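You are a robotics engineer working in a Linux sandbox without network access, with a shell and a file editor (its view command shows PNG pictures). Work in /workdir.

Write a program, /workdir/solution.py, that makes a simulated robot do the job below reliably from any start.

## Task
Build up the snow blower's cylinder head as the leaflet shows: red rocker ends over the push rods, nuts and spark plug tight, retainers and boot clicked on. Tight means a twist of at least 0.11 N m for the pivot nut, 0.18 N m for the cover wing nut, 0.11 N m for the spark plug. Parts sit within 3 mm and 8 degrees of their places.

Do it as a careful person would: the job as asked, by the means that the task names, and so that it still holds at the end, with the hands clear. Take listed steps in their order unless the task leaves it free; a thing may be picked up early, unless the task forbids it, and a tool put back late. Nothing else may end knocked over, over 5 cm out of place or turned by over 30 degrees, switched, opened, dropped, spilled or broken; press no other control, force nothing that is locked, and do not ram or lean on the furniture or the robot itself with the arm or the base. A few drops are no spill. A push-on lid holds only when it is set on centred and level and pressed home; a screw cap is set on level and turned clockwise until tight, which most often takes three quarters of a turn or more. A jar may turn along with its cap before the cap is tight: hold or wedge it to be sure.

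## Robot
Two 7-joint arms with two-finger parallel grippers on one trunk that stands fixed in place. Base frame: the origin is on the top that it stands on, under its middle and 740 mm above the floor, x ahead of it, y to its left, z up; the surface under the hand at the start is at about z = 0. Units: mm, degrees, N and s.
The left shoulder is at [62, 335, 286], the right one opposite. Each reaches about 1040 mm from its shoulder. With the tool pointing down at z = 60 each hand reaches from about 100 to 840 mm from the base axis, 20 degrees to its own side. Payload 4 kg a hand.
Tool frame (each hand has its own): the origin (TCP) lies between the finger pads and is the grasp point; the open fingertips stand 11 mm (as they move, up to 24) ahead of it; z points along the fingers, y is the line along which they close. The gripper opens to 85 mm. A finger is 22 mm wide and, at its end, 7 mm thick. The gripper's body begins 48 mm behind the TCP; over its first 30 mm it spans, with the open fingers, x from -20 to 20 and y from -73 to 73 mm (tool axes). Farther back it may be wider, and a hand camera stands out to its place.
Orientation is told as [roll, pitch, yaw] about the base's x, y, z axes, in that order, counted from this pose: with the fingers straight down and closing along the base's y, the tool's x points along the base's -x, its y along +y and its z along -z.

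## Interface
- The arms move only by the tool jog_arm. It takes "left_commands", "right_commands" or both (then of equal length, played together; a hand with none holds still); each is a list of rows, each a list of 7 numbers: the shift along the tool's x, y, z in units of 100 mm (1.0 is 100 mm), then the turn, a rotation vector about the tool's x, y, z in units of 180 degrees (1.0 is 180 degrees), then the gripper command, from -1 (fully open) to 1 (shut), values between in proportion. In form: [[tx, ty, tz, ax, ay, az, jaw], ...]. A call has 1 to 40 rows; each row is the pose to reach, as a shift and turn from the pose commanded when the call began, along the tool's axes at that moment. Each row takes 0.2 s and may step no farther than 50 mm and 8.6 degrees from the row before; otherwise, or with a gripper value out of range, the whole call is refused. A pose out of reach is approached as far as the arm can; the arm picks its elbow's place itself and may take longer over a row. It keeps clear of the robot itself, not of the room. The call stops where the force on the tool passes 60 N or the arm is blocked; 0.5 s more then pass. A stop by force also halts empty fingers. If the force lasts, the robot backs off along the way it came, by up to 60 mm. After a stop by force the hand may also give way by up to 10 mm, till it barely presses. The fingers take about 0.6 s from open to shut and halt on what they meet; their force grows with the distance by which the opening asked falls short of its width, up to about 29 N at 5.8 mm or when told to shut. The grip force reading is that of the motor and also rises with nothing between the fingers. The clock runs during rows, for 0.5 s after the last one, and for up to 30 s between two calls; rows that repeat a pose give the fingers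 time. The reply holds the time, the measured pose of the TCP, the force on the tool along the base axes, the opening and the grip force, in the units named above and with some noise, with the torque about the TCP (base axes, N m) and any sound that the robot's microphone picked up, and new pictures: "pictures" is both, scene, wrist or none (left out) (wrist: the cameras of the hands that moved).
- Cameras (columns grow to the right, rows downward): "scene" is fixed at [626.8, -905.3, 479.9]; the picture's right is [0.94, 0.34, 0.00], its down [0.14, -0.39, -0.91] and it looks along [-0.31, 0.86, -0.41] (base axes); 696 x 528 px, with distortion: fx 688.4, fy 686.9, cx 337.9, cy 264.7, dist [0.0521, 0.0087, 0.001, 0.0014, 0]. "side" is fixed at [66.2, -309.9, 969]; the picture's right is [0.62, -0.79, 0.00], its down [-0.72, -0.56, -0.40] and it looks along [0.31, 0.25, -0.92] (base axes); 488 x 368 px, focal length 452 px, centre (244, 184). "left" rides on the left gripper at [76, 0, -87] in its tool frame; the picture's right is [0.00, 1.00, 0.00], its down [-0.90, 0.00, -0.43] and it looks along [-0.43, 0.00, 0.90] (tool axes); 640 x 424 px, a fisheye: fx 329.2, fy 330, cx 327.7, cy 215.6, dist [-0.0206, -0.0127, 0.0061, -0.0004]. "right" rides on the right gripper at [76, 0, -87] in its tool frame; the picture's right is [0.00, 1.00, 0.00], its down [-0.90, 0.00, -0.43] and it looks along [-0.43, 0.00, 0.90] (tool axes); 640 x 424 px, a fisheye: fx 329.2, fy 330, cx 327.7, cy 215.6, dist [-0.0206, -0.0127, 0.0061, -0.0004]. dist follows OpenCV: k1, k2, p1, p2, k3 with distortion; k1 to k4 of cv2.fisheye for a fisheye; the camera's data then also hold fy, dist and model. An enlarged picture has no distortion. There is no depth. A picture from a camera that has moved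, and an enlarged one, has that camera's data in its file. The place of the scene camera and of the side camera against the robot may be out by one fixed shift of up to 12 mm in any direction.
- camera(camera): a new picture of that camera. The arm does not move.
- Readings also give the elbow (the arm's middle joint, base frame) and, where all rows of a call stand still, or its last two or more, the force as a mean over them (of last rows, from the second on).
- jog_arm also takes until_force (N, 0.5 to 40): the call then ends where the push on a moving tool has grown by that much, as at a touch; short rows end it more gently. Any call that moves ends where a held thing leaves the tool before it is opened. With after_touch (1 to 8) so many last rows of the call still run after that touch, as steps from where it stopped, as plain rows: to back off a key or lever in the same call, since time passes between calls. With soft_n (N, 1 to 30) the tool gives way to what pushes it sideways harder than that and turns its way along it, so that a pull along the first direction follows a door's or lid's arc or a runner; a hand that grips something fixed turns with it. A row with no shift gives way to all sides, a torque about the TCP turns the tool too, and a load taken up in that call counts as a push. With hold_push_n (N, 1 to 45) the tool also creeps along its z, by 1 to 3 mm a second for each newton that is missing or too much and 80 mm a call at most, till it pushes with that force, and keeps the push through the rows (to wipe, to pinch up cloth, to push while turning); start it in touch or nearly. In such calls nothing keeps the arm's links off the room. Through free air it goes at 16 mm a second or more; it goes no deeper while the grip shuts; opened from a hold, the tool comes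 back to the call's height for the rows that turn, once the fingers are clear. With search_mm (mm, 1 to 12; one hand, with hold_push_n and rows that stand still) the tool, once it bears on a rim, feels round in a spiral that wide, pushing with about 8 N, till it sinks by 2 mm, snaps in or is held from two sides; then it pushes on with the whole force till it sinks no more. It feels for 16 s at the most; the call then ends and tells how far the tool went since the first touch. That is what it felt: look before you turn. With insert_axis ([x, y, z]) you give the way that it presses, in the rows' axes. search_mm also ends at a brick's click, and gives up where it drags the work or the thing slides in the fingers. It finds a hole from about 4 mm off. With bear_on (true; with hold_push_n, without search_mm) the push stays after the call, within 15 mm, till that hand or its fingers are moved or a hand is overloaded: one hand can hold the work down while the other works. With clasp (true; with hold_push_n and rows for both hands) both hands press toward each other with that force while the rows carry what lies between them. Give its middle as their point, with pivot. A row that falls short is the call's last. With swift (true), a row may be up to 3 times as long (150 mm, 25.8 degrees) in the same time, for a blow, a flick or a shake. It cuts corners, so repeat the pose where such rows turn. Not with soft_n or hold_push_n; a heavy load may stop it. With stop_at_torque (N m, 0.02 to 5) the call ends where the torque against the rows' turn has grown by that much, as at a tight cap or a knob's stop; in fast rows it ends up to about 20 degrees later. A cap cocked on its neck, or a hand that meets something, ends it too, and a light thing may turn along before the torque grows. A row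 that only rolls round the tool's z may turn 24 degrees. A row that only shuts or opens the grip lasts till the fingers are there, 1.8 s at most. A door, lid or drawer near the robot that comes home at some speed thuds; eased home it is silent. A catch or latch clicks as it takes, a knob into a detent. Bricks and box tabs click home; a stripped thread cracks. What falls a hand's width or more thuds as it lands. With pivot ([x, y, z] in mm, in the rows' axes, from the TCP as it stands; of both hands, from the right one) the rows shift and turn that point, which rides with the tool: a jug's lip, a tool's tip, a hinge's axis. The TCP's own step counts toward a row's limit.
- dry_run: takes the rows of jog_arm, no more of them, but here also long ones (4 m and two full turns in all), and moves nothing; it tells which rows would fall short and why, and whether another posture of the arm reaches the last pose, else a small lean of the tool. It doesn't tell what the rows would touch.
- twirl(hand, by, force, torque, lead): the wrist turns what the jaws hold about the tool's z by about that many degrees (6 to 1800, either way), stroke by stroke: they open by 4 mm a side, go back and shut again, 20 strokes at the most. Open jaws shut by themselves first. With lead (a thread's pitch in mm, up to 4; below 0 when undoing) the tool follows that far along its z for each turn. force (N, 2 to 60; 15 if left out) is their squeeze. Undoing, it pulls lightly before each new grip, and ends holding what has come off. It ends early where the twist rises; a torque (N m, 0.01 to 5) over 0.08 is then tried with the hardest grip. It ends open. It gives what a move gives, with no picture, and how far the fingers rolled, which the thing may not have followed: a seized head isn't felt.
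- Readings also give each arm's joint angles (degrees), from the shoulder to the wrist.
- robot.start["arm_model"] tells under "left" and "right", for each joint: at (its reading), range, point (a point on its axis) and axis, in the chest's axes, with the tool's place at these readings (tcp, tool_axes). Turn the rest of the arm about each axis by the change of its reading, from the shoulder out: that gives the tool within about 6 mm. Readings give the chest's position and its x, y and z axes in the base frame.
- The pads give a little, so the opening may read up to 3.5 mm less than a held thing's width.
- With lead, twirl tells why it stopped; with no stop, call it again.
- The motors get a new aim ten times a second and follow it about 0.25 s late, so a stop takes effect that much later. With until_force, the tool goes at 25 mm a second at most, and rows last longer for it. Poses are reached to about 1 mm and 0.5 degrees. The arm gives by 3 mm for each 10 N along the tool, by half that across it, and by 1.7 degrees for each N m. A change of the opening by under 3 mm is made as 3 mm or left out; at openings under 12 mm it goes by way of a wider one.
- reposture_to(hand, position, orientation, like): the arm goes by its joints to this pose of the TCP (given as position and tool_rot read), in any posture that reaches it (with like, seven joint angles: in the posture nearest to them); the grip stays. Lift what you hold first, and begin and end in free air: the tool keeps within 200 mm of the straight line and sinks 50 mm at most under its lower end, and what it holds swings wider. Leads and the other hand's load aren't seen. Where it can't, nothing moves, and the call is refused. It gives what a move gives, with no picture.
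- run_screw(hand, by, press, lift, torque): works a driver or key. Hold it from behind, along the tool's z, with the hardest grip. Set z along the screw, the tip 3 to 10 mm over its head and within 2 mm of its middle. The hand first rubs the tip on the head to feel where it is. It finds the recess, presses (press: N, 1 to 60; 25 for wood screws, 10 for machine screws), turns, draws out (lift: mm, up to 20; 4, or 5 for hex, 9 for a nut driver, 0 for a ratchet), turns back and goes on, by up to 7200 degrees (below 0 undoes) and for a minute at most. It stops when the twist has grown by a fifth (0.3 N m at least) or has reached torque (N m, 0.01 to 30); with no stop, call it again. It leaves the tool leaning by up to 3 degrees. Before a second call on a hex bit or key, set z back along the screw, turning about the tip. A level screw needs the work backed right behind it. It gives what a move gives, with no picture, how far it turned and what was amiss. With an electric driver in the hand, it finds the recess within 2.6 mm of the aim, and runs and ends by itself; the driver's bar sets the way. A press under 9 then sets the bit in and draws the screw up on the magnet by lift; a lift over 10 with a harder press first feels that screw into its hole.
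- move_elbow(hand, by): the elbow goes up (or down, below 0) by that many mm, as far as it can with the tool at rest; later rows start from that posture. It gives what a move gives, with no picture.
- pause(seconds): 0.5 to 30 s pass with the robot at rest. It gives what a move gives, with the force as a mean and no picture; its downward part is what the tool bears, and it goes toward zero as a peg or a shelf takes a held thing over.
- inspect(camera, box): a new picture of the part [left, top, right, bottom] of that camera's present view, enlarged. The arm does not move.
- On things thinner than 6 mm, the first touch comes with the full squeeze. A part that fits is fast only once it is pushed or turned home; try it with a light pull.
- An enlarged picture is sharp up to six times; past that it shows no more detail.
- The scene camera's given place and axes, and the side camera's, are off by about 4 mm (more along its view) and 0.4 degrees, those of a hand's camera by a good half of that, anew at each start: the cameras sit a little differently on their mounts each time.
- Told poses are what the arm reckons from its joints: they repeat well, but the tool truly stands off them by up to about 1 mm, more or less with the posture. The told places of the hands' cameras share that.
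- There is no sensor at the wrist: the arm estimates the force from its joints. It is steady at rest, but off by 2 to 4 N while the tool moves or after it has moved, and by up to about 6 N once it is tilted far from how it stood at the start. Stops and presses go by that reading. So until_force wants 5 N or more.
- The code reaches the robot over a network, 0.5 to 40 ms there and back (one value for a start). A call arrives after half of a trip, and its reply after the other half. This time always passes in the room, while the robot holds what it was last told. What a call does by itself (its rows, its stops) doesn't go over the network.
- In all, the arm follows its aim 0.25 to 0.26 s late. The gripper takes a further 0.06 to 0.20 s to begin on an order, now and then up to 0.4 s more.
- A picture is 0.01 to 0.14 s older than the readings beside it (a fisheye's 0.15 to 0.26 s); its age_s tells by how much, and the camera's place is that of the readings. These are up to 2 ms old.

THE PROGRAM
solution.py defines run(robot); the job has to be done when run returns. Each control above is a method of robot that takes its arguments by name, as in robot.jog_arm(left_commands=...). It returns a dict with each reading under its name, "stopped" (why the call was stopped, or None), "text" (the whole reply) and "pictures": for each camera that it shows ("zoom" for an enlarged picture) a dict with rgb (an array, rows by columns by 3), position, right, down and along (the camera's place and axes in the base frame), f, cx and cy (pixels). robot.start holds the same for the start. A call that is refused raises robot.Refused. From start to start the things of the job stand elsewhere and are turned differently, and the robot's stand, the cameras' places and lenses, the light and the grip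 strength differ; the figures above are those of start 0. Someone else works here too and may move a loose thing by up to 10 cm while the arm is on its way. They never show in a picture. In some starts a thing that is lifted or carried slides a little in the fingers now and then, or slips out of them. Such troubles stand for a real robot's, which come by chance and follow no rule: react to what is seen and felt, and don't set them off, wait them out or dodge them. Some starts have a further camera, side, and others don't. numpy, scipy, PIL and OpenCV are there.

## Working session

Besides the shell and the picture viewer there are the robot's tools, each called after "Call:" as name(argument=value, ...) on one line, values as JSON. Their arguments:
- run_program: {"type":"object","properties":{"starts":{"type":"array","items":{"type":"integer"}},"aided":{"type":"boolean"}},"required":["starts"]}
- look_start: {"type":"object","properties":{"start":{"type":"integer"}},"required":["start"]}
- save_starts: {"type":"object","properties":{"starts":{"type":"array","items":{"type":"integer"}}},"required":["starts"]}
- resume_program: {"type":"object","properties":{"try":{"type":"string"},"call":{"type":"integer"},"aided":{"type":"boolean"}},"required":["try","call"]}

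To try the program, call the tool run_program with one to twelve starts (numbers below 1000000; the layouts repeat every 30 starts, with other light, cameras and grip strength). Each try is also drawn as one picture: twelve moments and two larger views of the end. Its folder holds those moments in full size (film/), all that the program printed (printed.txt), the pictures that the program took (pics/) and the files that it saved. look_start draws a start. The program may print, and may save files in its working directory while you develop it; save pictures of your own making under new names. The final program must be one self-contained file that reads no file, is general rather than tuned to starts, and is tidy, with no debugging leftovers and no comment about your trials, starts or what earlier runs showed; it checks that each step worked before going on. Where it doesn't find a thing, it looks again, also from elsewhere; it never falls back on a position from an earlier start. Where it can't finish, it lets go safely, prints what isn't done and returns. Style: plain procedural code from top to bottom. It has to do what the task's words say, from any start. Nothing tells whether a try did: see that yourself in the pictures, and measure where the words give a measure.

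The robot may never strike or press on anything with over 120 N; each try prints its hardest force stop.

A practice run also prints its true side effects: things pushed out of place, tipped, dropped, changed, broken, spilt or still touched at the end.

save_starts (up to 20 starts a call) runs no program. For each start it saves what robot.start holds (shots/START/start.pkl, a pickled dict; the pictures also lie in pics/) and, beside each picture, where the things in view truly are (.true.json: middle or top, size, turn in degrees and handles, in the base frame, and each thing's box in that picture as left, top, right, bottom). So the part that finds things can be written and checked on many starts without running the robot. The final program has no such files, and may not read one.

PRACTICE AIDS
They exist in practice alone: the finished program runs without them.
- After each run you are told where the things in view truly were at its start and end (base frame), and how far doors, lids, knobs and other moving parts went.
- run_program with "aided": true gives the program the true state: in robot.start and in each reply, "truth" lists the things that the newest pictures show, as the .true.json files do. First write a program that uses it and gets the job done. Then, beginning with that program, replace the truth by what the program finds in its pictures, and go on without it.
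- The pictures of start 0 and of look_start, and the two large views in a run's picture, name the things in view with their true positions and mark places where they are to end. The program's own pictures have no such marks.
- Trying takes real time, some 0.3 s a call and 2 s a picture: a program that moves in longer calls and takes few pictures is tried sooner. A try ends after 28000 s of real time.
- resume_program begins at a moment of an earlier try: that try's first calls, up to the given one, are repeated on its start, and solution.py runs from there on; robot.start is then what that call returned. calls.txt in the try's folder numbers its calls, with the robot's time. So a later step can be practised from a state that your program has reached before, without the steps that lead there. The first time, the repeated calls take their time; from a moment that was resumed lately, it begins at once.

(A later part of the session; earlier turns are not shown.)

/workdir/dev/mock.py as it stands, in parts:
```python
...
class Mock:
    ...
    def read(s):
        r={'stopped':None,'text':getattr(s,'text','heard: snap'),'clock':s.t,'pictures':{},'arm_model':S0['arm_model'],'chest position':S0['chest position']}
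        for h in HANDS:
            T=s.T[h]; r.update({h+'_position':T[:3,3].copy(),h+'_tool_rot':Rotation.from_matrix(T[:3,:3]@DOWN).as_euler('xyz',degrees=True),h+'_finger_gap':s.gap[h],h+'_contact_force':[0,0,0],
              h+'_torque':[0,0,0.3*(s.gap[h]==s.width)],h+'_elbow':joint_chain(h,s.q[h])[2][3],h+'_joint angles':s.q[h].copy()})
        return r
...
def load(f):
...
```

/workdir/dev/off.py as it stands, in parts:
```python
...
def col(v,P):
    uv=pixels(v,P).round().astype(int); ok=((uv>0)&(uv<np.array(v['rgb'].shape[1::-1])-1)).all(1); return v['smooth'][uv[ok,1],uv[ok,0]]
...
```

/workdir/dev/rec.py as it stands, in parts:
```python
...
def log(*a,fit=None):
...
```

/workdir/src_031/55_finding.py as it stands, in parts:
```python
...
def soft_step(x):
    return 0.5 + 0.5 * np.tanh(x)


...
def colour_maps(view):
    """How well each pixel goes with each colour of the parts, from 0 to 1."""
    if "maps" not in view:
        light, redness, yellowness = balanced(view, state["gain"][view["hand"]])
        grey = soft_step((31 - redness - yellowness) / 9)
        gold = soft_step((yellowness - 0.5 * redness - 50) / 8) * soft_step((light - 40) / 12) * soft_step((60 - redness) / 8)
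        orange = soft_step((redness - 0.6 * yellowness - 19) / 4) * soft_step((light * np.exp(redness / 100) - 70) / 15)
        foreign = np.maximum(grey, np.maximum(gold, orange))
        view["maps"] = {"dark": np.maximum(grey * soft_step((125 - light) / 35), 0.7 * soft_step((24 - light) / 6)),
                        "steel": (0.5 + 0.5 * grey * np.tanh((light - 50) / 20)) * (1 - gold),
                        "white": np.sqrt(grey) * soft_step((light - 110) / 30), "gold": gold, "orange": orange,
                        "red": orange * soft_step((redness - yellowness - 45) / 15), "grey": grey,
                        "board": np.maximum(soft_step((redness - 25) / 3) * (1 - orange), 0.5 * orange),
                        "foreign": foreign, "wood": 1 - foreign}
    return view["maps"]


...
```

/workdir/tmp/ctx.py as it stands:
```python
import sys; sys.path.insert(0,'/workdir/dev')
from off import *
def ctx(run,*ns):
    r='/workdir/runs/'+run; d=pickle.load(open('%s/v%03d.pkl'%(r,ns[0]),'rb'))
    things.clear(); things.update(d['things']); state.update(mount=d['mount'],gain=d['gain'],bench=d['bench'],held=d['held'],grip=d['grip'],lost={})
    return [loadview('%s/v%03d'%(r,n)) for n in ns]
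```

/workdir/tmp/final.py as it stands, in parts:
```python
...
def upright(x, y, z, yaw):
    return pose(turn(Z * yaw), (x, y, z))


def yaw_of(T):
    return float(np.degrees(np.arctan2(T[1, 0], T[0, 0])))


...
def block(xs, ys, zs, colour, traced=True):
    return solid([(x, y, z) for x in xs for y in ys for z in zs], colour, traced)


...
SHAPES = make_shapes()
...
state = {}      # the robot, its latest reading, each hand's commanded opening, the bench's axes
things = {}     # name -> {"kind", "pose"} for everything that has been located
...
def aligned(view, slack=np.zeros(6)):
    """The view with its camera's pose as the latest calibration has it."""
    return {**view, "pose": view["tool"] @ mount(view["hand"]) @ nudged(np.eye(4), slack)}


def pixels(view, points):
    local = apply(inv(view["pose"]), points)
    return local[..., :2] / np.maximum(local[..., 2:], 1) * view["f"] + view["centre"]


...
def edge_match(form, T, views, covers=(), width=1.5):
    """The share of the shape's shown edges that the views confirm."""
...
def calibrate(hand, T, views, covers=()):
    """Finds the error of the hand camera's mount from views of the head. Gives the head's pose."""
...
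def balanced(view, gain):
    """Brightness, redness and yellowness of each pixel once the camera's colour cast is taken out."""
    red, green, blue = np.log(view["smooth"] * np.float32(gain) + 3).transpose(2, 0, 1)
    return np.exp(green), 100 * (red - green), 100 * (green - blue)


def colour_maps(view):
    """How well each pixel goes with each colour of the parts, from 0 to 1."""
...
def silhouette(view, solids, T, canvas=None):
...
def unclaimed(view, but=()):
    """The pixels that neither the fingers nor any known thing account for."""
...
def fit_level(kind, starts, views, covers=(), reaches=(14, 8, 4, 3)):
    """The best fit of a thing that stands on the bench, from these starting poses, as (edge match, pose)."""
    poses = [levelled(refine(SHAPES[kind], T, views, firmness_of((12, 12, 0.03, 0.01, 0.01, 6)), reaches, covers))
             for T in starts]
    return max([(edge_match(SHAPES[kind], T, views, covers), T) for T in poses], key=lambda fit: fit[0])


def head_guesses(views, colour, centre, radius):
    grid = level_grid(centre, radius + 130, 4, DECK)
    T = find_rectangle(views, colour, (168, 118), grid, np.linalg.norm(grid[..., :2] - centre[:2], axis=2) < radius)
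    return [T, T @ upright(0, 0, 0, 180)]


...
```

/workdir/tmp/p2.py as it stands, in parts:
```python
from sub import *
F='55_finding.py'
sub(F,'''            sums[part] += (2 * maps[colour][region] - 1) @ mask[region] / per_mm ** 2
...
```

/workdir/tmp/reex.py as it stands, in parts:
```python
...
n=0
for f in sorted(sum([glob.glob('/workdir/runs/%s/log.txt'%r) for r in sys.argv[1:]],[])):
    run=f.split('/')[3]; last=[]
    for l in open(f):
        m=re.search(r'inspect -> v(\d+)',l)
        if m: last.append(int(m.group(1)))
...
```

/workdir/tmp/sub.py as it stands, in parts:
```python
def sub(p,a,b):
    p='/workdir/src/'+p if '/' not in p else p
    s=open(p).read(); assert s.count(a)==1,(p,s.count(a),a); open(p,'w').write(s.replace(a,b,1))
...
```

```bash
cd /workdir; export OMP_NUM_THREADS=1; grep -nE "^(found|forget|site|board|standing|TROUBLE|=====|head again|calibrated|furn|on head)" runs/032_start236/log.txt | cut -c1-200 | head -70; cat > tmp/t.py <<'E'
import sys; sys.path.insert(0,'/workdir/tmp')
from ctx import *
for n in (20,77,178):
    ctx('032_start236',n); print(n,{k:(np.round(t['pose'][:3,3]).tolist(),round(yaw_of(t['pose']))) for k,t in things.items() if t['kind'] in('cover','large board','boot','plug','wing nut')})
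E
python3 tmp/t.py; sed -n '1,75p' src/57_survey.py | sed -n '16,75p'
```

```text
5:furnishings [0.52 0.65 0.59 0.88]
20:calibrated left 4 0.4 [-0.38 -0.84 -1.34  0.2   0.07 -0.13] [ 2.84  4.08  0.    0.    0.   -0.37]
32:calibrated right 4 0.27 [-2.22  0.66 -4.3   0.25 -0.13  0.1 ] [-1.39 -0.18  0.    0.    0.    0.06]
37:board 0.62 [ 1.58  5.23  0.    0.    0.   -0.18]
38:standing rod 0.61 [187.36 109.92  44.91]
39:found rod 1 [187.36 109.92  44.91] [-0.   -0.02  1.  ]
40:standing rod 0.64 [300.12  -3.96  44.96]
41:found rod 2 [300.12  -3.96  44.96] [ 0.02 -0.    1.  ]
47:site [200.24  48.42] 29.0 [(1.0, 'rocker')]
53:site [304.24  45.42] 29.0 [(0.9, 'rocker')]
59:site [124.24 -56.58] 15.0 [(np.float64(1.01), 'spring')]
61:site [ 81.24 -19.58] 12.0 [(np.float64(0.91), 'retainer')]
63:site [ 235.24 -104.58] 11.0 [(0.88, 'retainer')]
67:site [230.24 -35.58] 11.0 [(1.01, 'spring'), (0.83, 'boot')]
70:site [160.24  74.42] 11.0 [(np.float64(1.06), 'nut'), (0.85, 'wing nut')]
74:site [313.24 -48.58] 10.0 [(1.02, 'nut')]
77:site [ 47.24 -90.58] 10.0 []
80:site [136.24 -14.58] 7.0 []
83:site [175.24 -52.58] 6.0 []
84:found nut 1 [163.53  74.1   18.02] [-0. -0.  1.]
85:found nut 2 [313.3  -48.79   8.05] [-0.77  0.63 -0.  ]
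86:found spring 1 [124.48 -56.63  10.37] [0. 0. 1.]
87:found spring 2 [231.05 -36.32  22.11] [0. 0. 1.]
88:found rocker 1 [200.94  47.93  18.3 ] [0. 0. 1.]
89:found retainer 1 [ 79.07 -19.71   4.02] [-0.  0.  1.]
90:found rocker 2 [305.37  46.15  14.15] [0.17 0.2  0.96]
91:found retainer 2 [ 235.65 -104.68   10.87] [ 0.63 -0.53  0.56]
96:board 0.65 [ 1.23  3.09  0.    0.    0.   -0.27]
99:site [ 399.66 -490.27] 49.0 []
102:site [ 468.66 -226.27] 25.0 [(1.03, 'plug')]
104:site [ 552.66 -371.27] 28.0 []
106:site [ 497.66 -427.27] 20.0 [(1.0, 'boot')]
108:site [ 539.66 -230.27] 15.0 []
110:site [ 425.66 -373.27] 19.0 [(1.05, 'wing nut')]
112:site [ 535.66 -345.27] 13.0 []
114:site [ 359.66 -450.27] 9.0 []
115:found wing nut 1 [ 424.61 -373.28    8.98] [ 0. -0.  1.]
116:found plug 1 [ 468.21 -226.8    10.29] [-0.65 -0.76 -0.05]
117:found boot 1 [ 496.39 -425.52   14.87] [-0.58 -0.73 -0.36]
125:board 0.65 [ 0.06 -0.63  0.    0.    0.    0.05]
126:site [ 42.24 -90.58] 7.0 []
127:site [177.24 -53.58] 6.0 []
128:site [139.24 -14.58] 6.0 []
129:site [197.24 112.42] 8.0 []
134:board 0.55 [-0.12  0.89  0.    0.    0.    0.06]
135:site [ 403.66 -477.27] 53.0 []
136:site [ 546.66 -394.27] 31.0 []
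137:site [ 508.66 -341.27] 26.0 []
138:site [ 538.66 -230.27] 14.0 []
139:site [ 727.66 -275.27] 8.0 []
150:board 0.64 [ 1.63  0.57  0.    0.    0.   -0.08]
151:site [ 48.24 -89.58] 9.0 []
152:site [139.24 -14.58] 6.0 []
160:site [ 106.51 -442.62] 68.0 []
161:site [ 352.51 -452.62] 54.0 []
162:site [  56.51 -223.62] 35.0 []
163:site [ 268.51 -468.62] 30.0 []
164:site [ 158.51 -303.62] 28.0 []
165:site [ 234.51 -415.62] 13.0 []
166:site [ 215.51 -292.62] 13.0 []
167:site [ 146.51 -376.62] 8.0 []
168:site [  56.51 -177.62] 11.0 []
169:site [ 129.51 -401.62] 7.0 []
170:site [ 206.51 -458.62] 8.0 []
171:site [ 162.51 -368.62] 10.0 []
188:site [ 566.27 -367.7 ] 64.0 []
189:site [ 306.27 -631.7 ] 48.0 []
190:site [ 342.27 -593.7 ] 33.0 []
191:site [ 579.27 -584.7 ] 9.0 []
199:site [ -67.73 -263.45] 64.0 []
20 {'large board': ([543.0, -322.0, 0.0], -46), 'wing nut 1': ([425.0, -373.0, 9.0], 23), 'plug 1': ([468.0, -227.0, 10.0], 156), 'boot 1': ([496.0, -426.0, 15.0], -137)}
77 {'large board': ([543.0, -323.0, 0.0], -46), 'wing nut 1': ([425.0, -373.0, 9.0], 23), 'plug 1': ([468.0, -227.0, 10.0], 156), 'boot 1': ([496.0, -426.0, 15.0], -137)}
178 {'large board': ([543.0, -323.0, 0.0], -46), 'wing nut 1': ([425.0, -373.0, 9.0], 23), 'plug 1': ([469.0, -227.0, 10.0], 76), 'boot 1': ([496.0, -426.0, 15.0], -137)}
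def find_rectangle(views, colour, size, grid, allowed, yaws=range(0, 180, 3)):
    """The pose on the grid at which a rectangle of this colour stands out best from what is round it."""
    masks = [unclaimed(view, [name for name in things if things[name]["kind"] not in ("trunk", "arm base")]) for view in views]
    seen = sum(sampled(mask, view, grid) for view, mask in zip(views, masks))
    picture = sum(sampled((2 * colour_maps(view)[colour] - 1) * mask, view, grid) for view, mask in zip(views, masks))
    picture /= np.maximum(seen, 1)
    step = grid[0, 1, 0] - grid[0, 0, 0]
    offsets = level_grid((0, 0), step * int((norm(size) / 2 + 25) / step), step)
    best = (-np.inf, None)
    for yaw in yaws:
        beyond = (np.abs(offsets @ turn(Z * yaw))[..., :2] - np.array(size) / 2).max(axis=2)
        within, round_it = (beyond < 0) & (beyond > -35), (beyond > 0) & (beyond < 18)
        kernel = np.float32(within / within.sum() - round_it / round_it.sum())
        scores = np.where(allowed, cv2.filter2D(picture, -1, kernel, borderType=cv2.BORDER_CONSTANT), -np.inf)
        if scores.max() > best[0]:
            best = (scores.max(), upright(*grid.reshape(-1, 3)[scores.argmax(), :2], 0, yaw))
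    return best[1]


def fit_level(kind, starts, views, covers=(), reaches=(14, 8, 4, 3)):
    """The best fit of a thing that stands on the bench, from these starting poses, as (edge match, pose)."""
    poses = [levelled(refine(SHAPES[kind], T, views, firmness_of((12, 12, 0.03, 0.01, 0.01, 6)), reaches, covers))
             for T in starts]
    return max([(edge_match(SHAPES[kind], T, views, covers), T) for T in poses], key=lambda fit: fit[0])


def head_guesses(views, colour, centre, radius):
    grid = level_grid(centre, radius + 130, 4, DECK)
    T = find_rectangle(views, colour, (168, 118), grid, np.linalg.norm(grid[..., :2] - centre[:2], axis=2) < radius)
    return [T, T @ upright(0, 0, 0, 180)]


def find_head(views, centre, radius):
    return fit_level("head", head_guesses(views, "grey", centre, radius), views)


def find_furnishings(views):
    """Locates the head, the boards to its left and right and the leaflet behind them. Tells whether all were seen."""
    state["gain"] = {views[0]["hand"]: colour_gain(views, level_grid((330, -120), 230, 8), BENCH_COLOUR)}
    head_match, head = find_head(views, np.array([330.0, -170.0, 0]), 330)
    grid = level_grid(head[:3, 3], 540, 4, 12)
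    away = grid - head[:3, 3]
    beside = (np.linalg.norm(away, axis=2) > 150) & (np.linalg.norm(away, axis=2) < 390)
    boards = [find_rectangle(views, "board", size, grid, beside & (side * away @ unit([-0.4, 1, 0]) > 110))
              for size, side in (((200, 170), 1), ((220, 170), -1))]
    row = np.degrees(np.arctan2(*(boards[1] - boards[0])[1::-1, 3]))
    matches = [head_match]
    for name, T in zip(WOODEN, boards):
        match, T = fit_level(name, [T @ upright(0, 0, 0, 90 * round(wrap(row - yaw_of(T)) / 90))], views,
                             [(SHAPES["head"]["solids"], head)])
        things[name] = {"kind": name, "pose": T}
        matches.append(match)
    things["head"] = {"kind": "head", "pose": head}
    state["bench"] = bench = upright(*things["small board"]["pose"][:2, 3], 0, yaw_of(things["small board"]["pose"]))
    grid = level_grid(apply(bench, (380, 190, 0)), 400, 4)
    T = find_rectangle(views, "foreign", (430, 40), grid, np.abs(apply(inv(bench), grid)[..., :2] - (380, 175)).max(axis=2) < 70,
                       yaw_of(bench) + np.arange(-20, 21, 2))
    match, T = fit_level("leaflet", [T @ pose(None, (x, -20, 0)) for x in (-20, 0, 20)], views)
    things["leaflet"] = {"kind": "leaflet", "pose": T}
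    log("furnishings", np.round(matches + [match], 2))
```

```bash
cd /workdir; export OMP_NUM_THREADS=1; sed -n '92,135p' runs/032_start236/log.txt | grep -E "inspect|alike cover"; grep -c "alike cover" runs/032_start236/log.txt; grep "alike cover" runs/032_start236/log.txt;  cat > tmp/t.py <<'E'
import sys; sys.path.insert(0,'/workdir/tmp')
from ctx import *
views=ctx('032_start236',14,15)
print(state['gain'])
ims=[]
for v in views:
    m=colour_maps(v)
    ims.append(np.hstack([cv2.resize(i,(420,420)) for i in [v['rgb'][:,:,::-1]]+[cv2.cvtColor((m[c]*255).astype(np.uint8),cv2.COLOR_GRAY2BGR) for c in('orange','foreign')]]))
    p=np.array([[557+20,-359,79.]]); print(col(v,p), [x[tuple(pixels(v,p)[0].round().astype(int)[::-1])] for x in balanced(v,state['gain']['right'])])
cv2.imwrite('tmp/a.png',np.vstack(ims))
E
python3 tmp/t.py
```

```text
#34 inspect -> v014 
#36 inspect -> v015 
#40 inspect -> v016 
#42 inspect -> v017 
#44 inspect -> v018 
#46 inspect -> v019 
5
alike cover [0.19]
alike cover [0.3]
alike cover [0.17]
alike cover [0.37]
alike cover [0.23]
{'right': array([0.77, 0.81, 0.88]), 'left': array([0.92, 0.94, 1.01])}
[[254.85 213.75 175.32]] [np.float32(176.29625), np.float32(12.703323), np.float32(11.07626)]
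[[254.83 170.33 110.35]] [np.float32(141.09875), np.float32(34.964085), np.float32(33.990242)]
```

View /workdir/tmp/a.png

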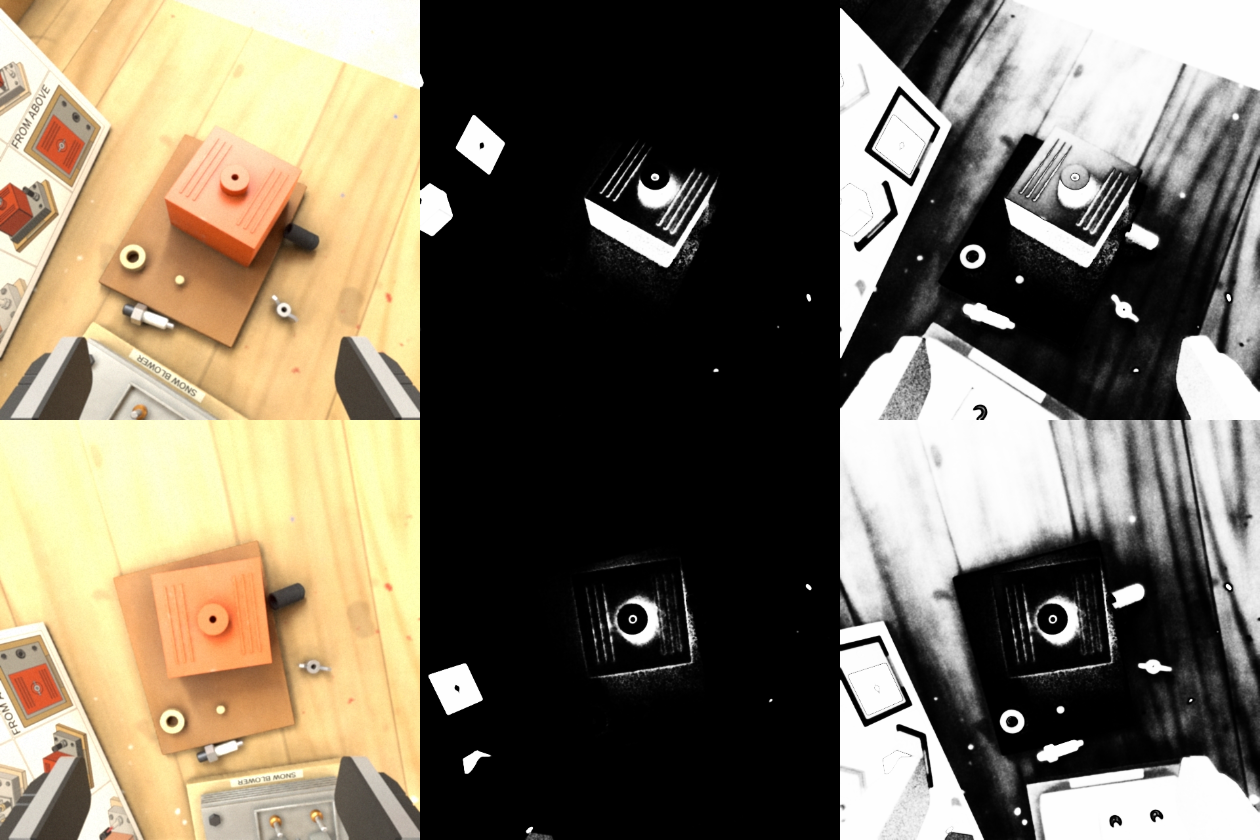

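```bash
cd /workdir; export OMP_NUM_THREADS=1; cat > tmp/bright.py <<'E'
import glob,pickle,cv2,numpy as np,re
rows=[]
for r in sorted(glob.glob('/workdir/runs/0[23][0-9]_*')):
    if not glob.glob(r+'/v020.pkl') or not glob.glob(r+'/v001.pkl'): continue
    d=pickle.load(open(r+'/v020.pkl','rb')); out=[]
    for n in (14,15):
        im=cv2.imread(r+'/v%03d.png'%n); out+= [(im[...,2]>=252).mean(),(im[...,1]>=252).mean()]
    m=re.findall(r'alike cover \[(.*?)\]',open(r+'/log.txt').read())
    rows.append((d['gain']['right'][0],r.split('/')[-1],d['gain']['right'].round(2),d['gain']['left'].round(2),np.round(out,2),m[:4]))
rows.sort(key=lambda r:r[0]); print(len(rows))
for r in rows[:22]+rows[-5:]: print(*r[1:])
E
python3 tmp/bright.py; for s in 212 226 238; do tail -2 runs/032_start$s/log.txt | cut -c1-160; grep "=====" runs/032_start$s/log.txt | tail -1; grep -c TROUBLE runs/032_start$s/log.txt; done
```

```text
92
032_start236 [0.77 0.81 0.88] [0.92 0.94 1.01] [0.51 0.17 0.6  0.25] ['0.19', '0.3', '0.17', '0.37']
032_start219 [0.82 0.86 0.89] [0.94 0.92 0.94] [0.49 0.12 0.41 0.01] ['0.36', '0.54', '0.62', '0.62']
024_start112 [0.84 0.85 0.85] [0.92 0.87 0.84] [0.22 0.02 0.48 0.18] ['0.32', '0.37', '0.4', '0.52']
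023_start70 [0.85 0.92 1.03] [0.93 0.96 1.05] [0.22 0.   0.31 0.  ] []
022_start38 [0.88 0.94 1.  ] [0.91 0.95 1.  ] [0.01 0.   0.09 0.  ] []
030_start171 [0.88 0.9  0.97] [0.93 0.92 0.97] [0.62 0.19 0.57 0.19] ['0.64', '0.62']
024_start109 [0.89 0.89 0.92] [0.82 0.82 0.87] [0.   0.   0.03 0.02] ['0.55']
021_start3 [0.9  0.94 0.98] [0.88 0.91 0.91] [0. 0. 0. 0.] []
030_start154 [0.9  0.93 0.99] [0.95 1.02 1.11] [0.11 0.   0.18 0.  ] ['0.67']
030_start166 [0.9  0.93 1.03] [0.87 0.91 1.  ] [0.17 0.   0.34 0.  ] ['0.69', '0.84']
021_start29 [0.9  0.95 0.98] [0.88 0.89 0.92] [0.19 0.   0.4  0.01] []
023_start68 [0.9  0.93 0.98] [0.84 0.88 0.91] [0.11 0.   0.26 0.01] []
031_start199 [0.9  0.96 1.06] [1.   1.04 1.09] [0.29 0.   0.   0.  ] ['0.61', '0.64']
024_start106 [0.9  0.95 1.03] [1.05 1.13 1.25] [0.01 0.   0.02 0.01] ['0.71']
021_start26 [0.9  0.94 1.01] [0.89 0.95 1.06] [0.16 0.   0.   0.  ] []
021_start19 [0.91 0.95 0.98] [0.88 0.89 0.91] [0.3  0.01 0.17 0.  ] []
032_start217 [0.91 0.98 1.07] [0.84 0.9  0.97] [0. 0. 0. 0.] ['0.74', '0.78', '0.78']
030_start152 [0.91 0.94 0.99] [1.   1.03 1.09] [0.26 0.   0.22 0.  ] ['0.67', '0.62']
025_start121 [0.92 0.92 0.98] [1.06 1.06 1.12] [0.3  0.04 0.33 0.  ] ['0.64', '0.66']
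021_start7 [0.92 0.96 1.03] [0.83 0.87 0.93] [0.01 0.   0.03 0.  ] []
031_start190 [0.93 0.97 1.04] [0.99 1.03 1.08] [0.1  0.   0.23 0.  ] ['0.65', '0.72']
030_start163 [0.93 0.96 0.99] [0.86 0.85 0.86] [0.08 0.   0.16 0.  ] ['0.76', '0.4', '0.52', '0.32']
022_start59 [1.2  1.17 1.2 ] [1.01 1.06 1.13] [0. 0. 0. 0.] []
024_start99 [1.21 1.24 1.38] [1.12 1.19 1.34] [0. 0. 0. 0.] ['0.85']
021_start24 [1.25 1.16 1.1 ] [1.22 1.16 1.12] [0. 0. 0. 0.] []
031_start184 [1.31 1.31 1.34] [1.19 1.16 1.16] [0. 0. 0. 0.] ['0.82', '0.87']
032_start224 [1.34 1.33 1.35] [1.3  1.28 1.29] [0. 0. 0. 0.] ['0.77', '0.86', '0.86']
#773 jog_arm right {'right_commands': 3} t 1396.3 p [457.9, -131.8, 157.0] r [-0.1, -0.1, -123.1] F [-0.1, 1.5, -0.1] T [-0.08, -0.17, -0.11] g 47.6 0.0 q [15, 
#774 jog_arm right {'right_commands': 6} t 1398.5 p [458.0, -131.7, 157.0] r [-0.1, -0.1, -129.7] F [0.2, 0.3, 0.4] T [-0.2, -0.18, 0.13] g 15.7 30.8 q [16, 29,
=====STEP 12 wing nut t 1182.8 real 2319
1
stroke -14 134 22 15.6 -0.03
#732 inspect -> v160 12 wing nut
=====STEP 12 wing nut t 1183.6 real 2297
0
#801 jog_arm right {'right_commands': 6, 'until_force': 7} t 1452.9 p [339.5, -240.7, 170.8] r [0.8, 0.2, -161.2] F [-1.1, -0.2, 6.4] T [0.0, 0.28, 0.09] g 37.3
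landed 0.19
=====STEP 12 wing nut t 1422.7 real 2614
2
```

```bash
cd /workdir; export OMP_NUM_THREADS=1; ls -l --time-style=full-iso runs/032_start{212,226,238,210,224}/log.txt | cut -c30-; cat > tmp/clip.py <<'E'
import sys; sys.path.insert(0,'/workdir/tmp')
from ctx import *
import re
S={k:[] for k in('bench','board','top','side')}; U={k:[] for k in S}
for run in ['032_start236','032_start219','024_start112','030_start171','030_start166','031_start199','030_start152','025_start121','031_start190','030_start154']:
    ctx(run,40); th=dict(things)
    C=upright(557,-359,51.5,129) if '236' in run else th['cover 1']['pose']
    for n in (14,15,16,17):
        v=ctx(run,n)[0]
        if v['hand']!='right' or v['tag']: continue
        things.clear(); things.update(th); things['cover 1']={'kind':'cover','pose':C}
        cov=silhouette(v,SHAPES['cover']['solids'],C); top=silhouette(v,[block((-50,50),(-52,52),(26,26.3),'x')],C)
        brd=silhouette(v,SHAPES['large board']['solids'],th['large board']['pose']); free=unclaimed(v)>0
        ben=silhouette(v,[block((-200,200),(-170,120),(0,1),'x')],th['large board']['pose'])
        er=lambda m:cv2.erode(m.astype(np.uint8),np.ones((9,9),np.uint8))>0
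        L,R,Yl=balanced(v,state['gain']['right']); clipped=v['smooth'][...,0]>251
        for k,m in(('top',er(top)),('side',er(cov&(1-top))),('board',er(brd&free)),('bench',er(ben&free&(1-brd)))):
            for D,mm in((S,m&clipped),(U,m&~clipped)): D[k].append(np.c_[R[mm],Yl[mm],v['smooth'][...,1][mm]][::7])
im=np.full((600,1200,3),255,np.uint8)
for j,D in enumerate((S,U)):
  for k,c in(('bench',(0,160,0)),('board',(255,0,0)),('top',(0,0,255)),('side',(200,0,200))):
    a=np.concatenate(D[k]); print(j,k,len(a),np.percentile(a[:,0]-0.6*a[:,1],[1,10,50,90,99]).round(1) if len(a) else '')
    for r,y,g in a[np.random.permutation(len(a))[:2500]]: cv2.circle(im,(int(600*j+100+y*6),int(500-r*5)),1,c,-1)
  for t in range(0,81,10): cv2.line(im,(600*j+100+t*6,0),(600*j+100+t*6,600),(200,200,200)); cv2.line(im,(600*j,500-t*5),(600*j+600,500-t*5),(200,200,200))
cv2.imwrite('tmp/a.png',im)
E
python3 tmp/clip.py
```

```text
47 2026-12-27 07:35:04.098135285 +0000 runs/032_start210/log.txt
68 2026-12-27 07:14:39.634083639 +0000 runs/032_start212/log.txt
07 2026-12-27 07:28:18.802118190 +0000 runs/032_start224/log.txt
36 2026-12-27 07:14:31.778083308 +0000 runs/032_start226/log.txt
03 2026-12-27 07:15:56.922086899 +0000 runs/032_start238/log.txt
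0 bench 89138 [-19.5 -15.5  -6.8  -2.   -0.3]
0 board 1737 [-15.2 -13.6 -10.9  -4.8   8.7]
0 top 42065 [ 5.  10.6 24.1 32.1 38.4]
0 side 83 [-0.7  8.2 13.2 16.7 24.2]
1 bench 145884 [-4.7 -2.9 -1.6 -0.   3.4]
1 board 83486 [-6.2  5.6  8.1 12.8 16. ]
1 top 12149 [15.5 24.5 33.9 44.2 57.3]
1 side 5270 [20.9 25.8 32.5 38.4 42.5]
```

View /workdir/tmp/a.png

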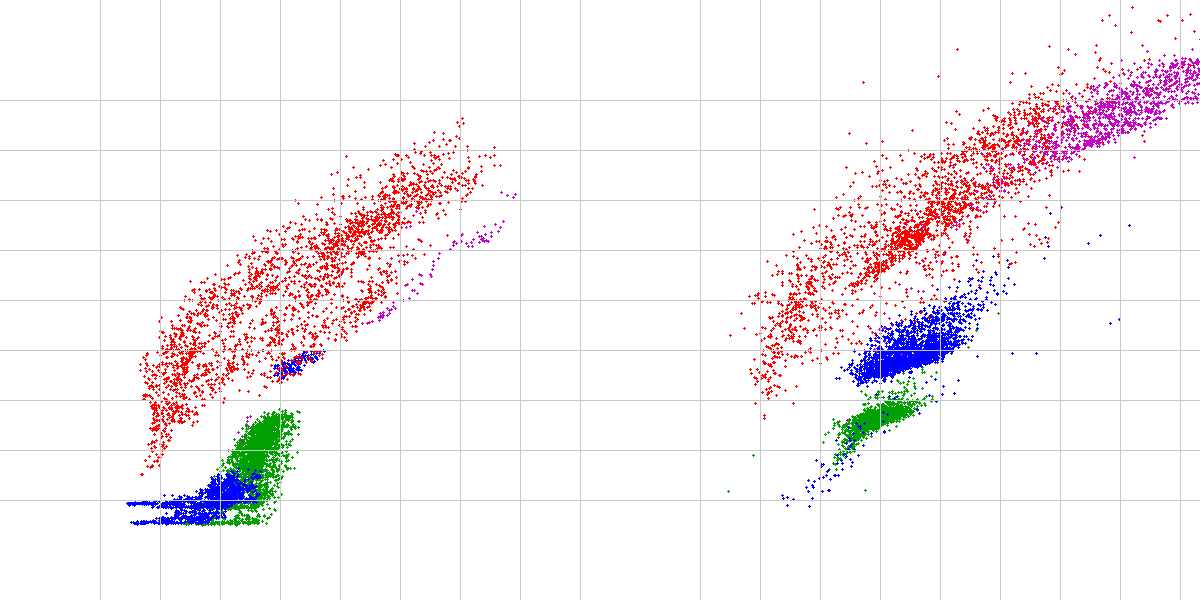

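```bash
cd /workdir; export OMP_NUM_THREADS=1; cp -r src src_032; cat > tmp/e3.py <<'E'
from sub import *
sub('55_finding.py','''        grey = soft_step((31 - redness - yellowness) / 9)
''','''        clipped = soft_step((view["smooth"][..., 0] - 250) / 3) * soft_step((232 - view["smooth"][..., 2]) / 8)
        reddest = redness + 16 * clipped    # where the camera clips the red, a thing is redder than it looks
        grey = soft_step((31 - reddest - yellowness) / 9)
''')
sub('55_finding.py','orange = soft_step((redness - 0.6 * yellowness - 19) / 4)','orange = soft_step((reddest - 0.6 * yellowness - 19) / 4)')
E
PYTHONPATH=tmp python3 tmp/e3.py
for k in "calibrated:4" "head:2" "standoff:2" "furnishings:2"; do n=${k#*:}; echo -n "${k%:*}: "; grep -h "^${k%:*} [^a]" runs/0{25,30,31,32}_*/log.txt | tr -d '[' | awk -v n=$n '{print $n}' | sort -n | head -22 | tr '\n' ' '; echo; done
grep -H "^calibrated" runs/0{24,25,30,31,32}_*/log.txt | awk '$4<0.42{print $1,$2,$4}'; grep -h "^furnishings" runs/0{24,25,30,31,32}_*/log.txt | sort -k2 | head -5; grep -n "return" src/57_survey.py | sed -n 6,8p; python3 - <<'E'
import cv2,numpy as np
ims=[cv2.resize(cv2.imread('/workdir/runs/032_start236/o%03d.jpg'%n),(420,420)) for n in (8,9,10,11)]+[cv2.resize(cv2.imread('/workdir/runs/032_start236/o%03d.jpg'%n),(420,420)) for n in (4,5)]
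cv2.imwrite('/workdir/tmp/a.png',np.vstack([np.hstack(ims[:3]),np.hstack(ims[3:])]))
E
```

```text
calibrated: 0.26 0.27 0.28 0.28 0.29 0.29 0.3 0.31 0.32 0.32 0.33 0.33 0.34 0.34 0.34 0.34 0.34 0.34 0.35 0.35 0.35 0.36 
head: 0.39 0.39 0.4 0.42 0.43 0.44 0.44 0.44 0.44 0.44 0.44 0.45 0.45 0.45 0.45 0.45 0.45 0.45 0.45 0.46 0.46 0.46 
standoff: 0.0 0.01 0.01 0.01 0.01 0.02 0.03 0.04 0.04 0.05 0.16 0.19 0.19 0.27 0.33 0.36 0.4 0.4 0.41 0.41 0.42 0.43 
furnishings: 0.52 0.53 0.55 0.57 0.57 0.57 0.58 0.58 0.58 0.59 0.6 0.6 0.6 0.6 0.6 0.61 0.61 0.61 0.61 0.61 0.62 0.62 
runs/024_start100/log.txt:calibrated left 0.4
runs/024_start100/log.txt:calibrated right 0.3
runs/024_start106/log.txt:calibrated right 0.31
runs/024_start108/log.txt:calibrated left 0.3
runs/024_start108/log.txt:calibrated right 0.35
runs/024_start109/log.txt:calibrated left 0.3
runs/024_start109/log.txt:calibrated right 0.28
runs/024_start112/log.txt:calibrated right 0.28
runs/024_start119/log.txt:calibrated right 0.4
runs/024_start90/log.txt:calibrated left 0.41
runs/024_start90/log.txt:calibrated right 0.4
runs/024_start92/log.txt:calibrated right 0.4
runs/024_start96/log.txt:calibrated left 0.41
runs/024_start96/log.txt:calibrated right 0.39
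runs/024_start99/log.txt:calibrated right 0.37
runs/025_start121/log.txt:calibrated right 0.37
runs/025_start125/log.txt:calibrated right 0.39
runs/025_start126/log.txt:calibrated left 0.35
runs/025_start126/log.txt:calibrated right 0.38
runs/025_start127/log.txt:calibrated right 0.4
runs/025_start128/log.txt:calibrated left 0.37
runs/025_start128/log.txt:calibrated right 0.33
runs/025_start131/log.txt:calibrated left 0.39
runs/025_start142/log.txt:calibrated left 0.4
runs/025_start142/log.txt:calibrated right 0.37
runs/025_start146/log.txt:calibrated left 0.37
runs/025_start149/log.txt:calibrated right 0.3
runs/030_start152/log.txt:calibrated left 0.35
runs/030_start152/log.txt:calibrated right 0.36
runs/030_start153/log.txt:calibrated left 0.37
runs/030_start153/log.txt:calibrated right 0.41
runs/030_start154/log.txt:calibrated left 0.41
runs/030_start154/log.txt:calibrated right 0.34
runs/030_start159/log.txt:calibrated right 0.36
runs/030_start163/log.txt:calibrated left 0.36
runs/030_start163/log.txt:calibrated right 0.26
runs/030_start164/log.txt:calibrated right 0.28
runs/030_start167/log.txt:calibrated left 0.4
runs/030_start167/log.txt:calibrated right 0.4
runs/030_start171/log.txt:calibrated left 0.31
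runs/030_start171/log.txt:calibrated right 0.39
runs/031_start184/log.txt:calibrated left 0.38
runs/031_start184/log.txt:calibrated right 0.32
runs/031_start190/log.txt:calibrated left 0.4
runs/031_start190/log.txt:calibrated right 0.29
runs/031_start193/log.txt:calibrated left 0.37
runs/031_start200/log.txt:calibrated right 0.28
runs/031_start203/log.txt:calibrated right 0.41
runs/031_start204/log.txt:calibrated right 0.36
runs/031_start205/log.txt:calibrated left 0.34
runs/031_start205/log.txt:calibrated right 0.4
runs/031_start207/log.txt:calibrated left 0.34
runs/031_start207/log.txt:calibrated right 0.34
runs/031_start208/log.txt:calibrated left 0.38
runs/031_start208/log.txt:calibrated right 0.34
runs/032_start210/log.txt:calibrated right 0.39
runs/032_start211/log.txt:calibrated left 0.39
runs/032_start211/log.txt:calibrated right 0.38
runs/032_start212/log.txt:calibrated right 0.33
runs/032_start215/log.txt:calibrated right 0.39
runs/032_start218/log.txt:calibrated right 0.35
runs/032_start219/log.txt:calibrated right 0.29
runs/032_start221/log.txt:calibrated left 0.36
runs/032_start221/log.txt:calibrated right 0.32
runs/032_start226/log.txt:calibrated right 0.39
runs/032_start236/log.txt:calibrated left 0.4
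runs/032_start236/log.txt:calibrated right 0.27
runs/032_start238/log.txt:calibrated left 0.38
runs/032_start238/log.txt:calibrated right 0.34
furnishings [0.52 0.65 0.59 0.88]
furnishings [0.53 0.7  0.65 0.83]
furnishings [0.55 0.64 0.6  0.85]
furnishings [0.56 0.66 0.67 0.79]
furnishings [0.57 0.67 0.66 0.84]
76:    return min(matches) > 0.2
87:    return inv(things["head"]["pose"]) @ T
94:    return max([fit_level("head", [T], views, [*covers, *[(solids, T @ P) for solids, P in fitted_parts]], (16, 12, 6, 3))
```

View /workdir/tmp/a.png

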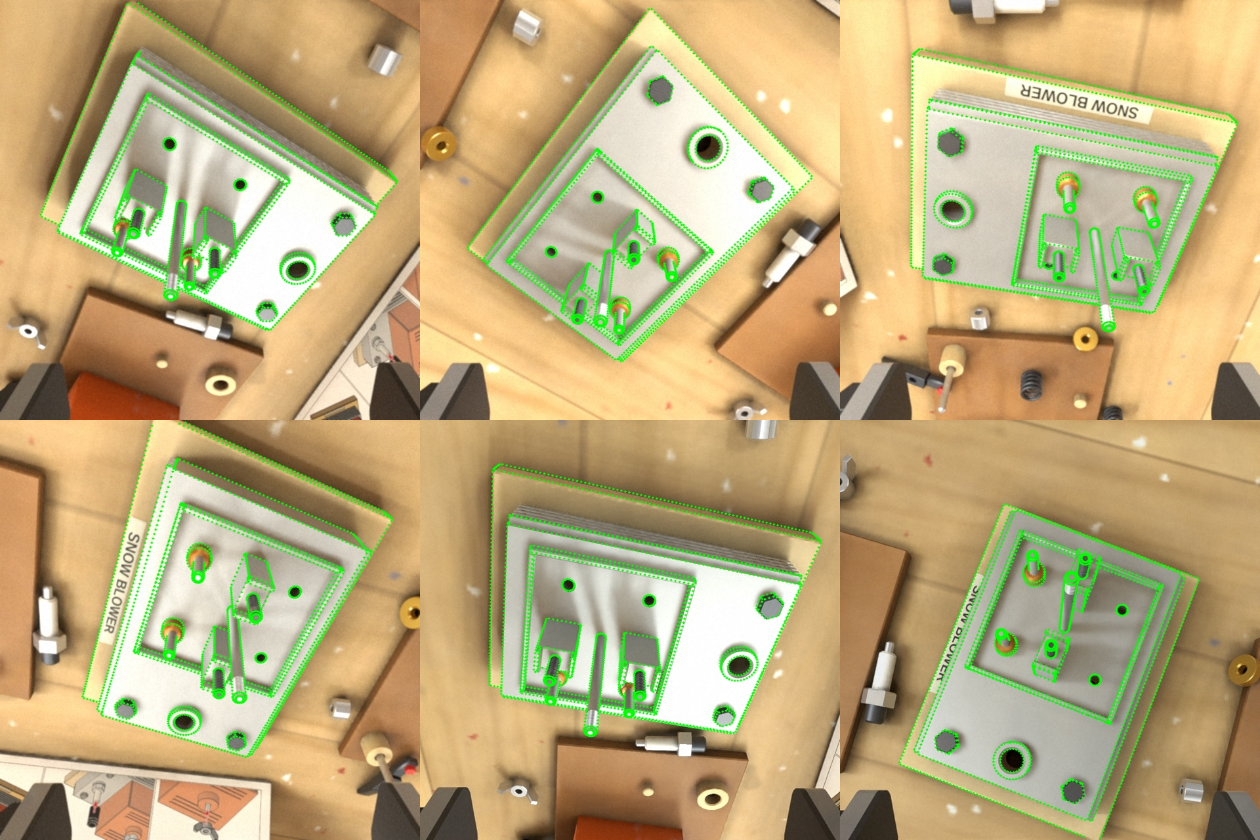

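```bash
cd /workdir; export OMP_NUM_THREADS=1; cat > tmp/cal2.py <<'E'
import sys; sys.path.insert(0,'/workdir/tmp')
from ctx import *
import re
for run in sys.argv[1:]:
    L=open('/workdir/runs/%s/log.txt'%run).read().split('\n'); last=[]
    for l in L[:60]:
        m=re.search(r'inspect -> v(\d+)',l)
        if m: last.append(int(m.group(1)))
        if l.startswith('calibrated'):
            hand=l.split()[1]; ns=last[-int(l.split()[2]):]; g=pickle.load(open('/workdir/runs/%s/v020.pkl'%run,'rb'))['gain']
            views=ctx(run,*ns); state['gain']=g; middle=things['head']['pose'][:3,3]; out=[]
            for G in head_guesses(views,'grey',middle,110):
                m0,T=fit_level('head',[G],views); state['mount'][hand]=np.zeros(6); T2=calibrate(hand,T,views)
                out.append((round(m0,2),round(edge_match(SHAPES['head'],T2,[aligned(v) for v in views]),2))); state['mount'][hand]=np.zeros(6)
            print(run,hand,len(ns),sorted(out,reverse=True),flush=True)
E
(python3 tmp/cal2.py 030_start163 032_start236 030_start164 031_start200 024_start109 024_start112 031_start190 > tmp/c1.txt & python3 tmp/cal2.py 032_start219 024_start100 024_start108 025_start149 030_start171 031_start184 032_start224 > tmp/c2.txt; wait); cat tmp/c1.txt tmp/c2.txt; grep -l "head again" runs/0{24,25,30,31,32}_*/log.txt | while read f; do grep -H -m1 -n "head again" $f | cut -c1-120; done
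```

```text
030_start163 left 4 [(0.36, 0.62), (0.24, 0.38)]
030_start163 right 4 [(0.26, 0.6), (0.18, 0.36)]
032_start236 left 4 [(0.4, 0.6), (0.26, 0.37)]
032_start236 right 4 [(0.27, 0.59), (0.19, 0.36)]
030_start164 left 4 [(0.47, 0.6), (0.29, 0.37)]
030_start164 right 4 [(0.28, 0.62), (0.2, 0.23)]
031_start200 left 4 [(0.57, 0.68), (0.35, 0.41)]
031_start200 right 4 [(0.29, 0.59), (0.17, 0.36)]
024_start109 left 4 [(0.3, 0.62), (0.2, 0.37)]
024_start109 right 4 [(0.28, 0.61), (0.2, 0.37)]
024_start112 left 4 [(0.46, 0.61), (0.3, 0.38)]
024_start112 right 4 [(0.28, 0.64), (0.2, 0.39)]
031_start190 left 4 [(0.4, 0.55), (0.26, 0.35)]
031_start190 right 4 [(0.29, 0.57), (0.19, 0.36)]
032_start219 left 4 [(0.49, 0.62), (0.3, 0.37)]
032_start219 right 4 [(0.29, 0.61), (0.21, 0.37)]
024_start100 left 4 [(0.4, 0.64), (0.26, 0.4)]
024_start100 right 4 [(0.3, 0.6), (0.19, 0.37)]
024_start108 left 4 [(0.3, 0.59), (0.18, 0.36)]
024_start108 right 4 [(0.36, 0.64), (0.24, 0.39)]
025_start149 left 4 [(0.49, 0.59), (0.31, 0.36)]
025_start149 right 4 [(0.3, 0.64), (0.2, 0.38)]
030_start171 left 4 [(0.31, 0.69), (0.19, 0.4)]
030_start171 right 4 [(0.39, 0.59), (0.25, 0.34)]
031_start184 left 4 [(0.38, 0.62), (0.25, 0.36)]
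031_start184 right 4 [(0.32, 0.67), (0.22, 0.41)]
032_start224 left 4 [(0.59, 0.62), (0.36, 0.38)]
032_start224 right 4 [(0.54, 0.66), (0.31, 0.4)]
runs/024_start106/log.txt:44:head again 0.48 [ 3.75  1.23  0.    0.    0.   -0.08]
runs/024_start109/log.txt:41:head again 0.49 [ 4.07  0.41  0.    0.    0.   -0.32]
runs/025_start149/log.txt:1093:head again 0.7 [ 0.6   2.84  0.    0.    0.   -0.18]
runs/031_start208/log.txt:924:head again 0.66 [0.1  1.9  0.   0.   0.   0.07]
```

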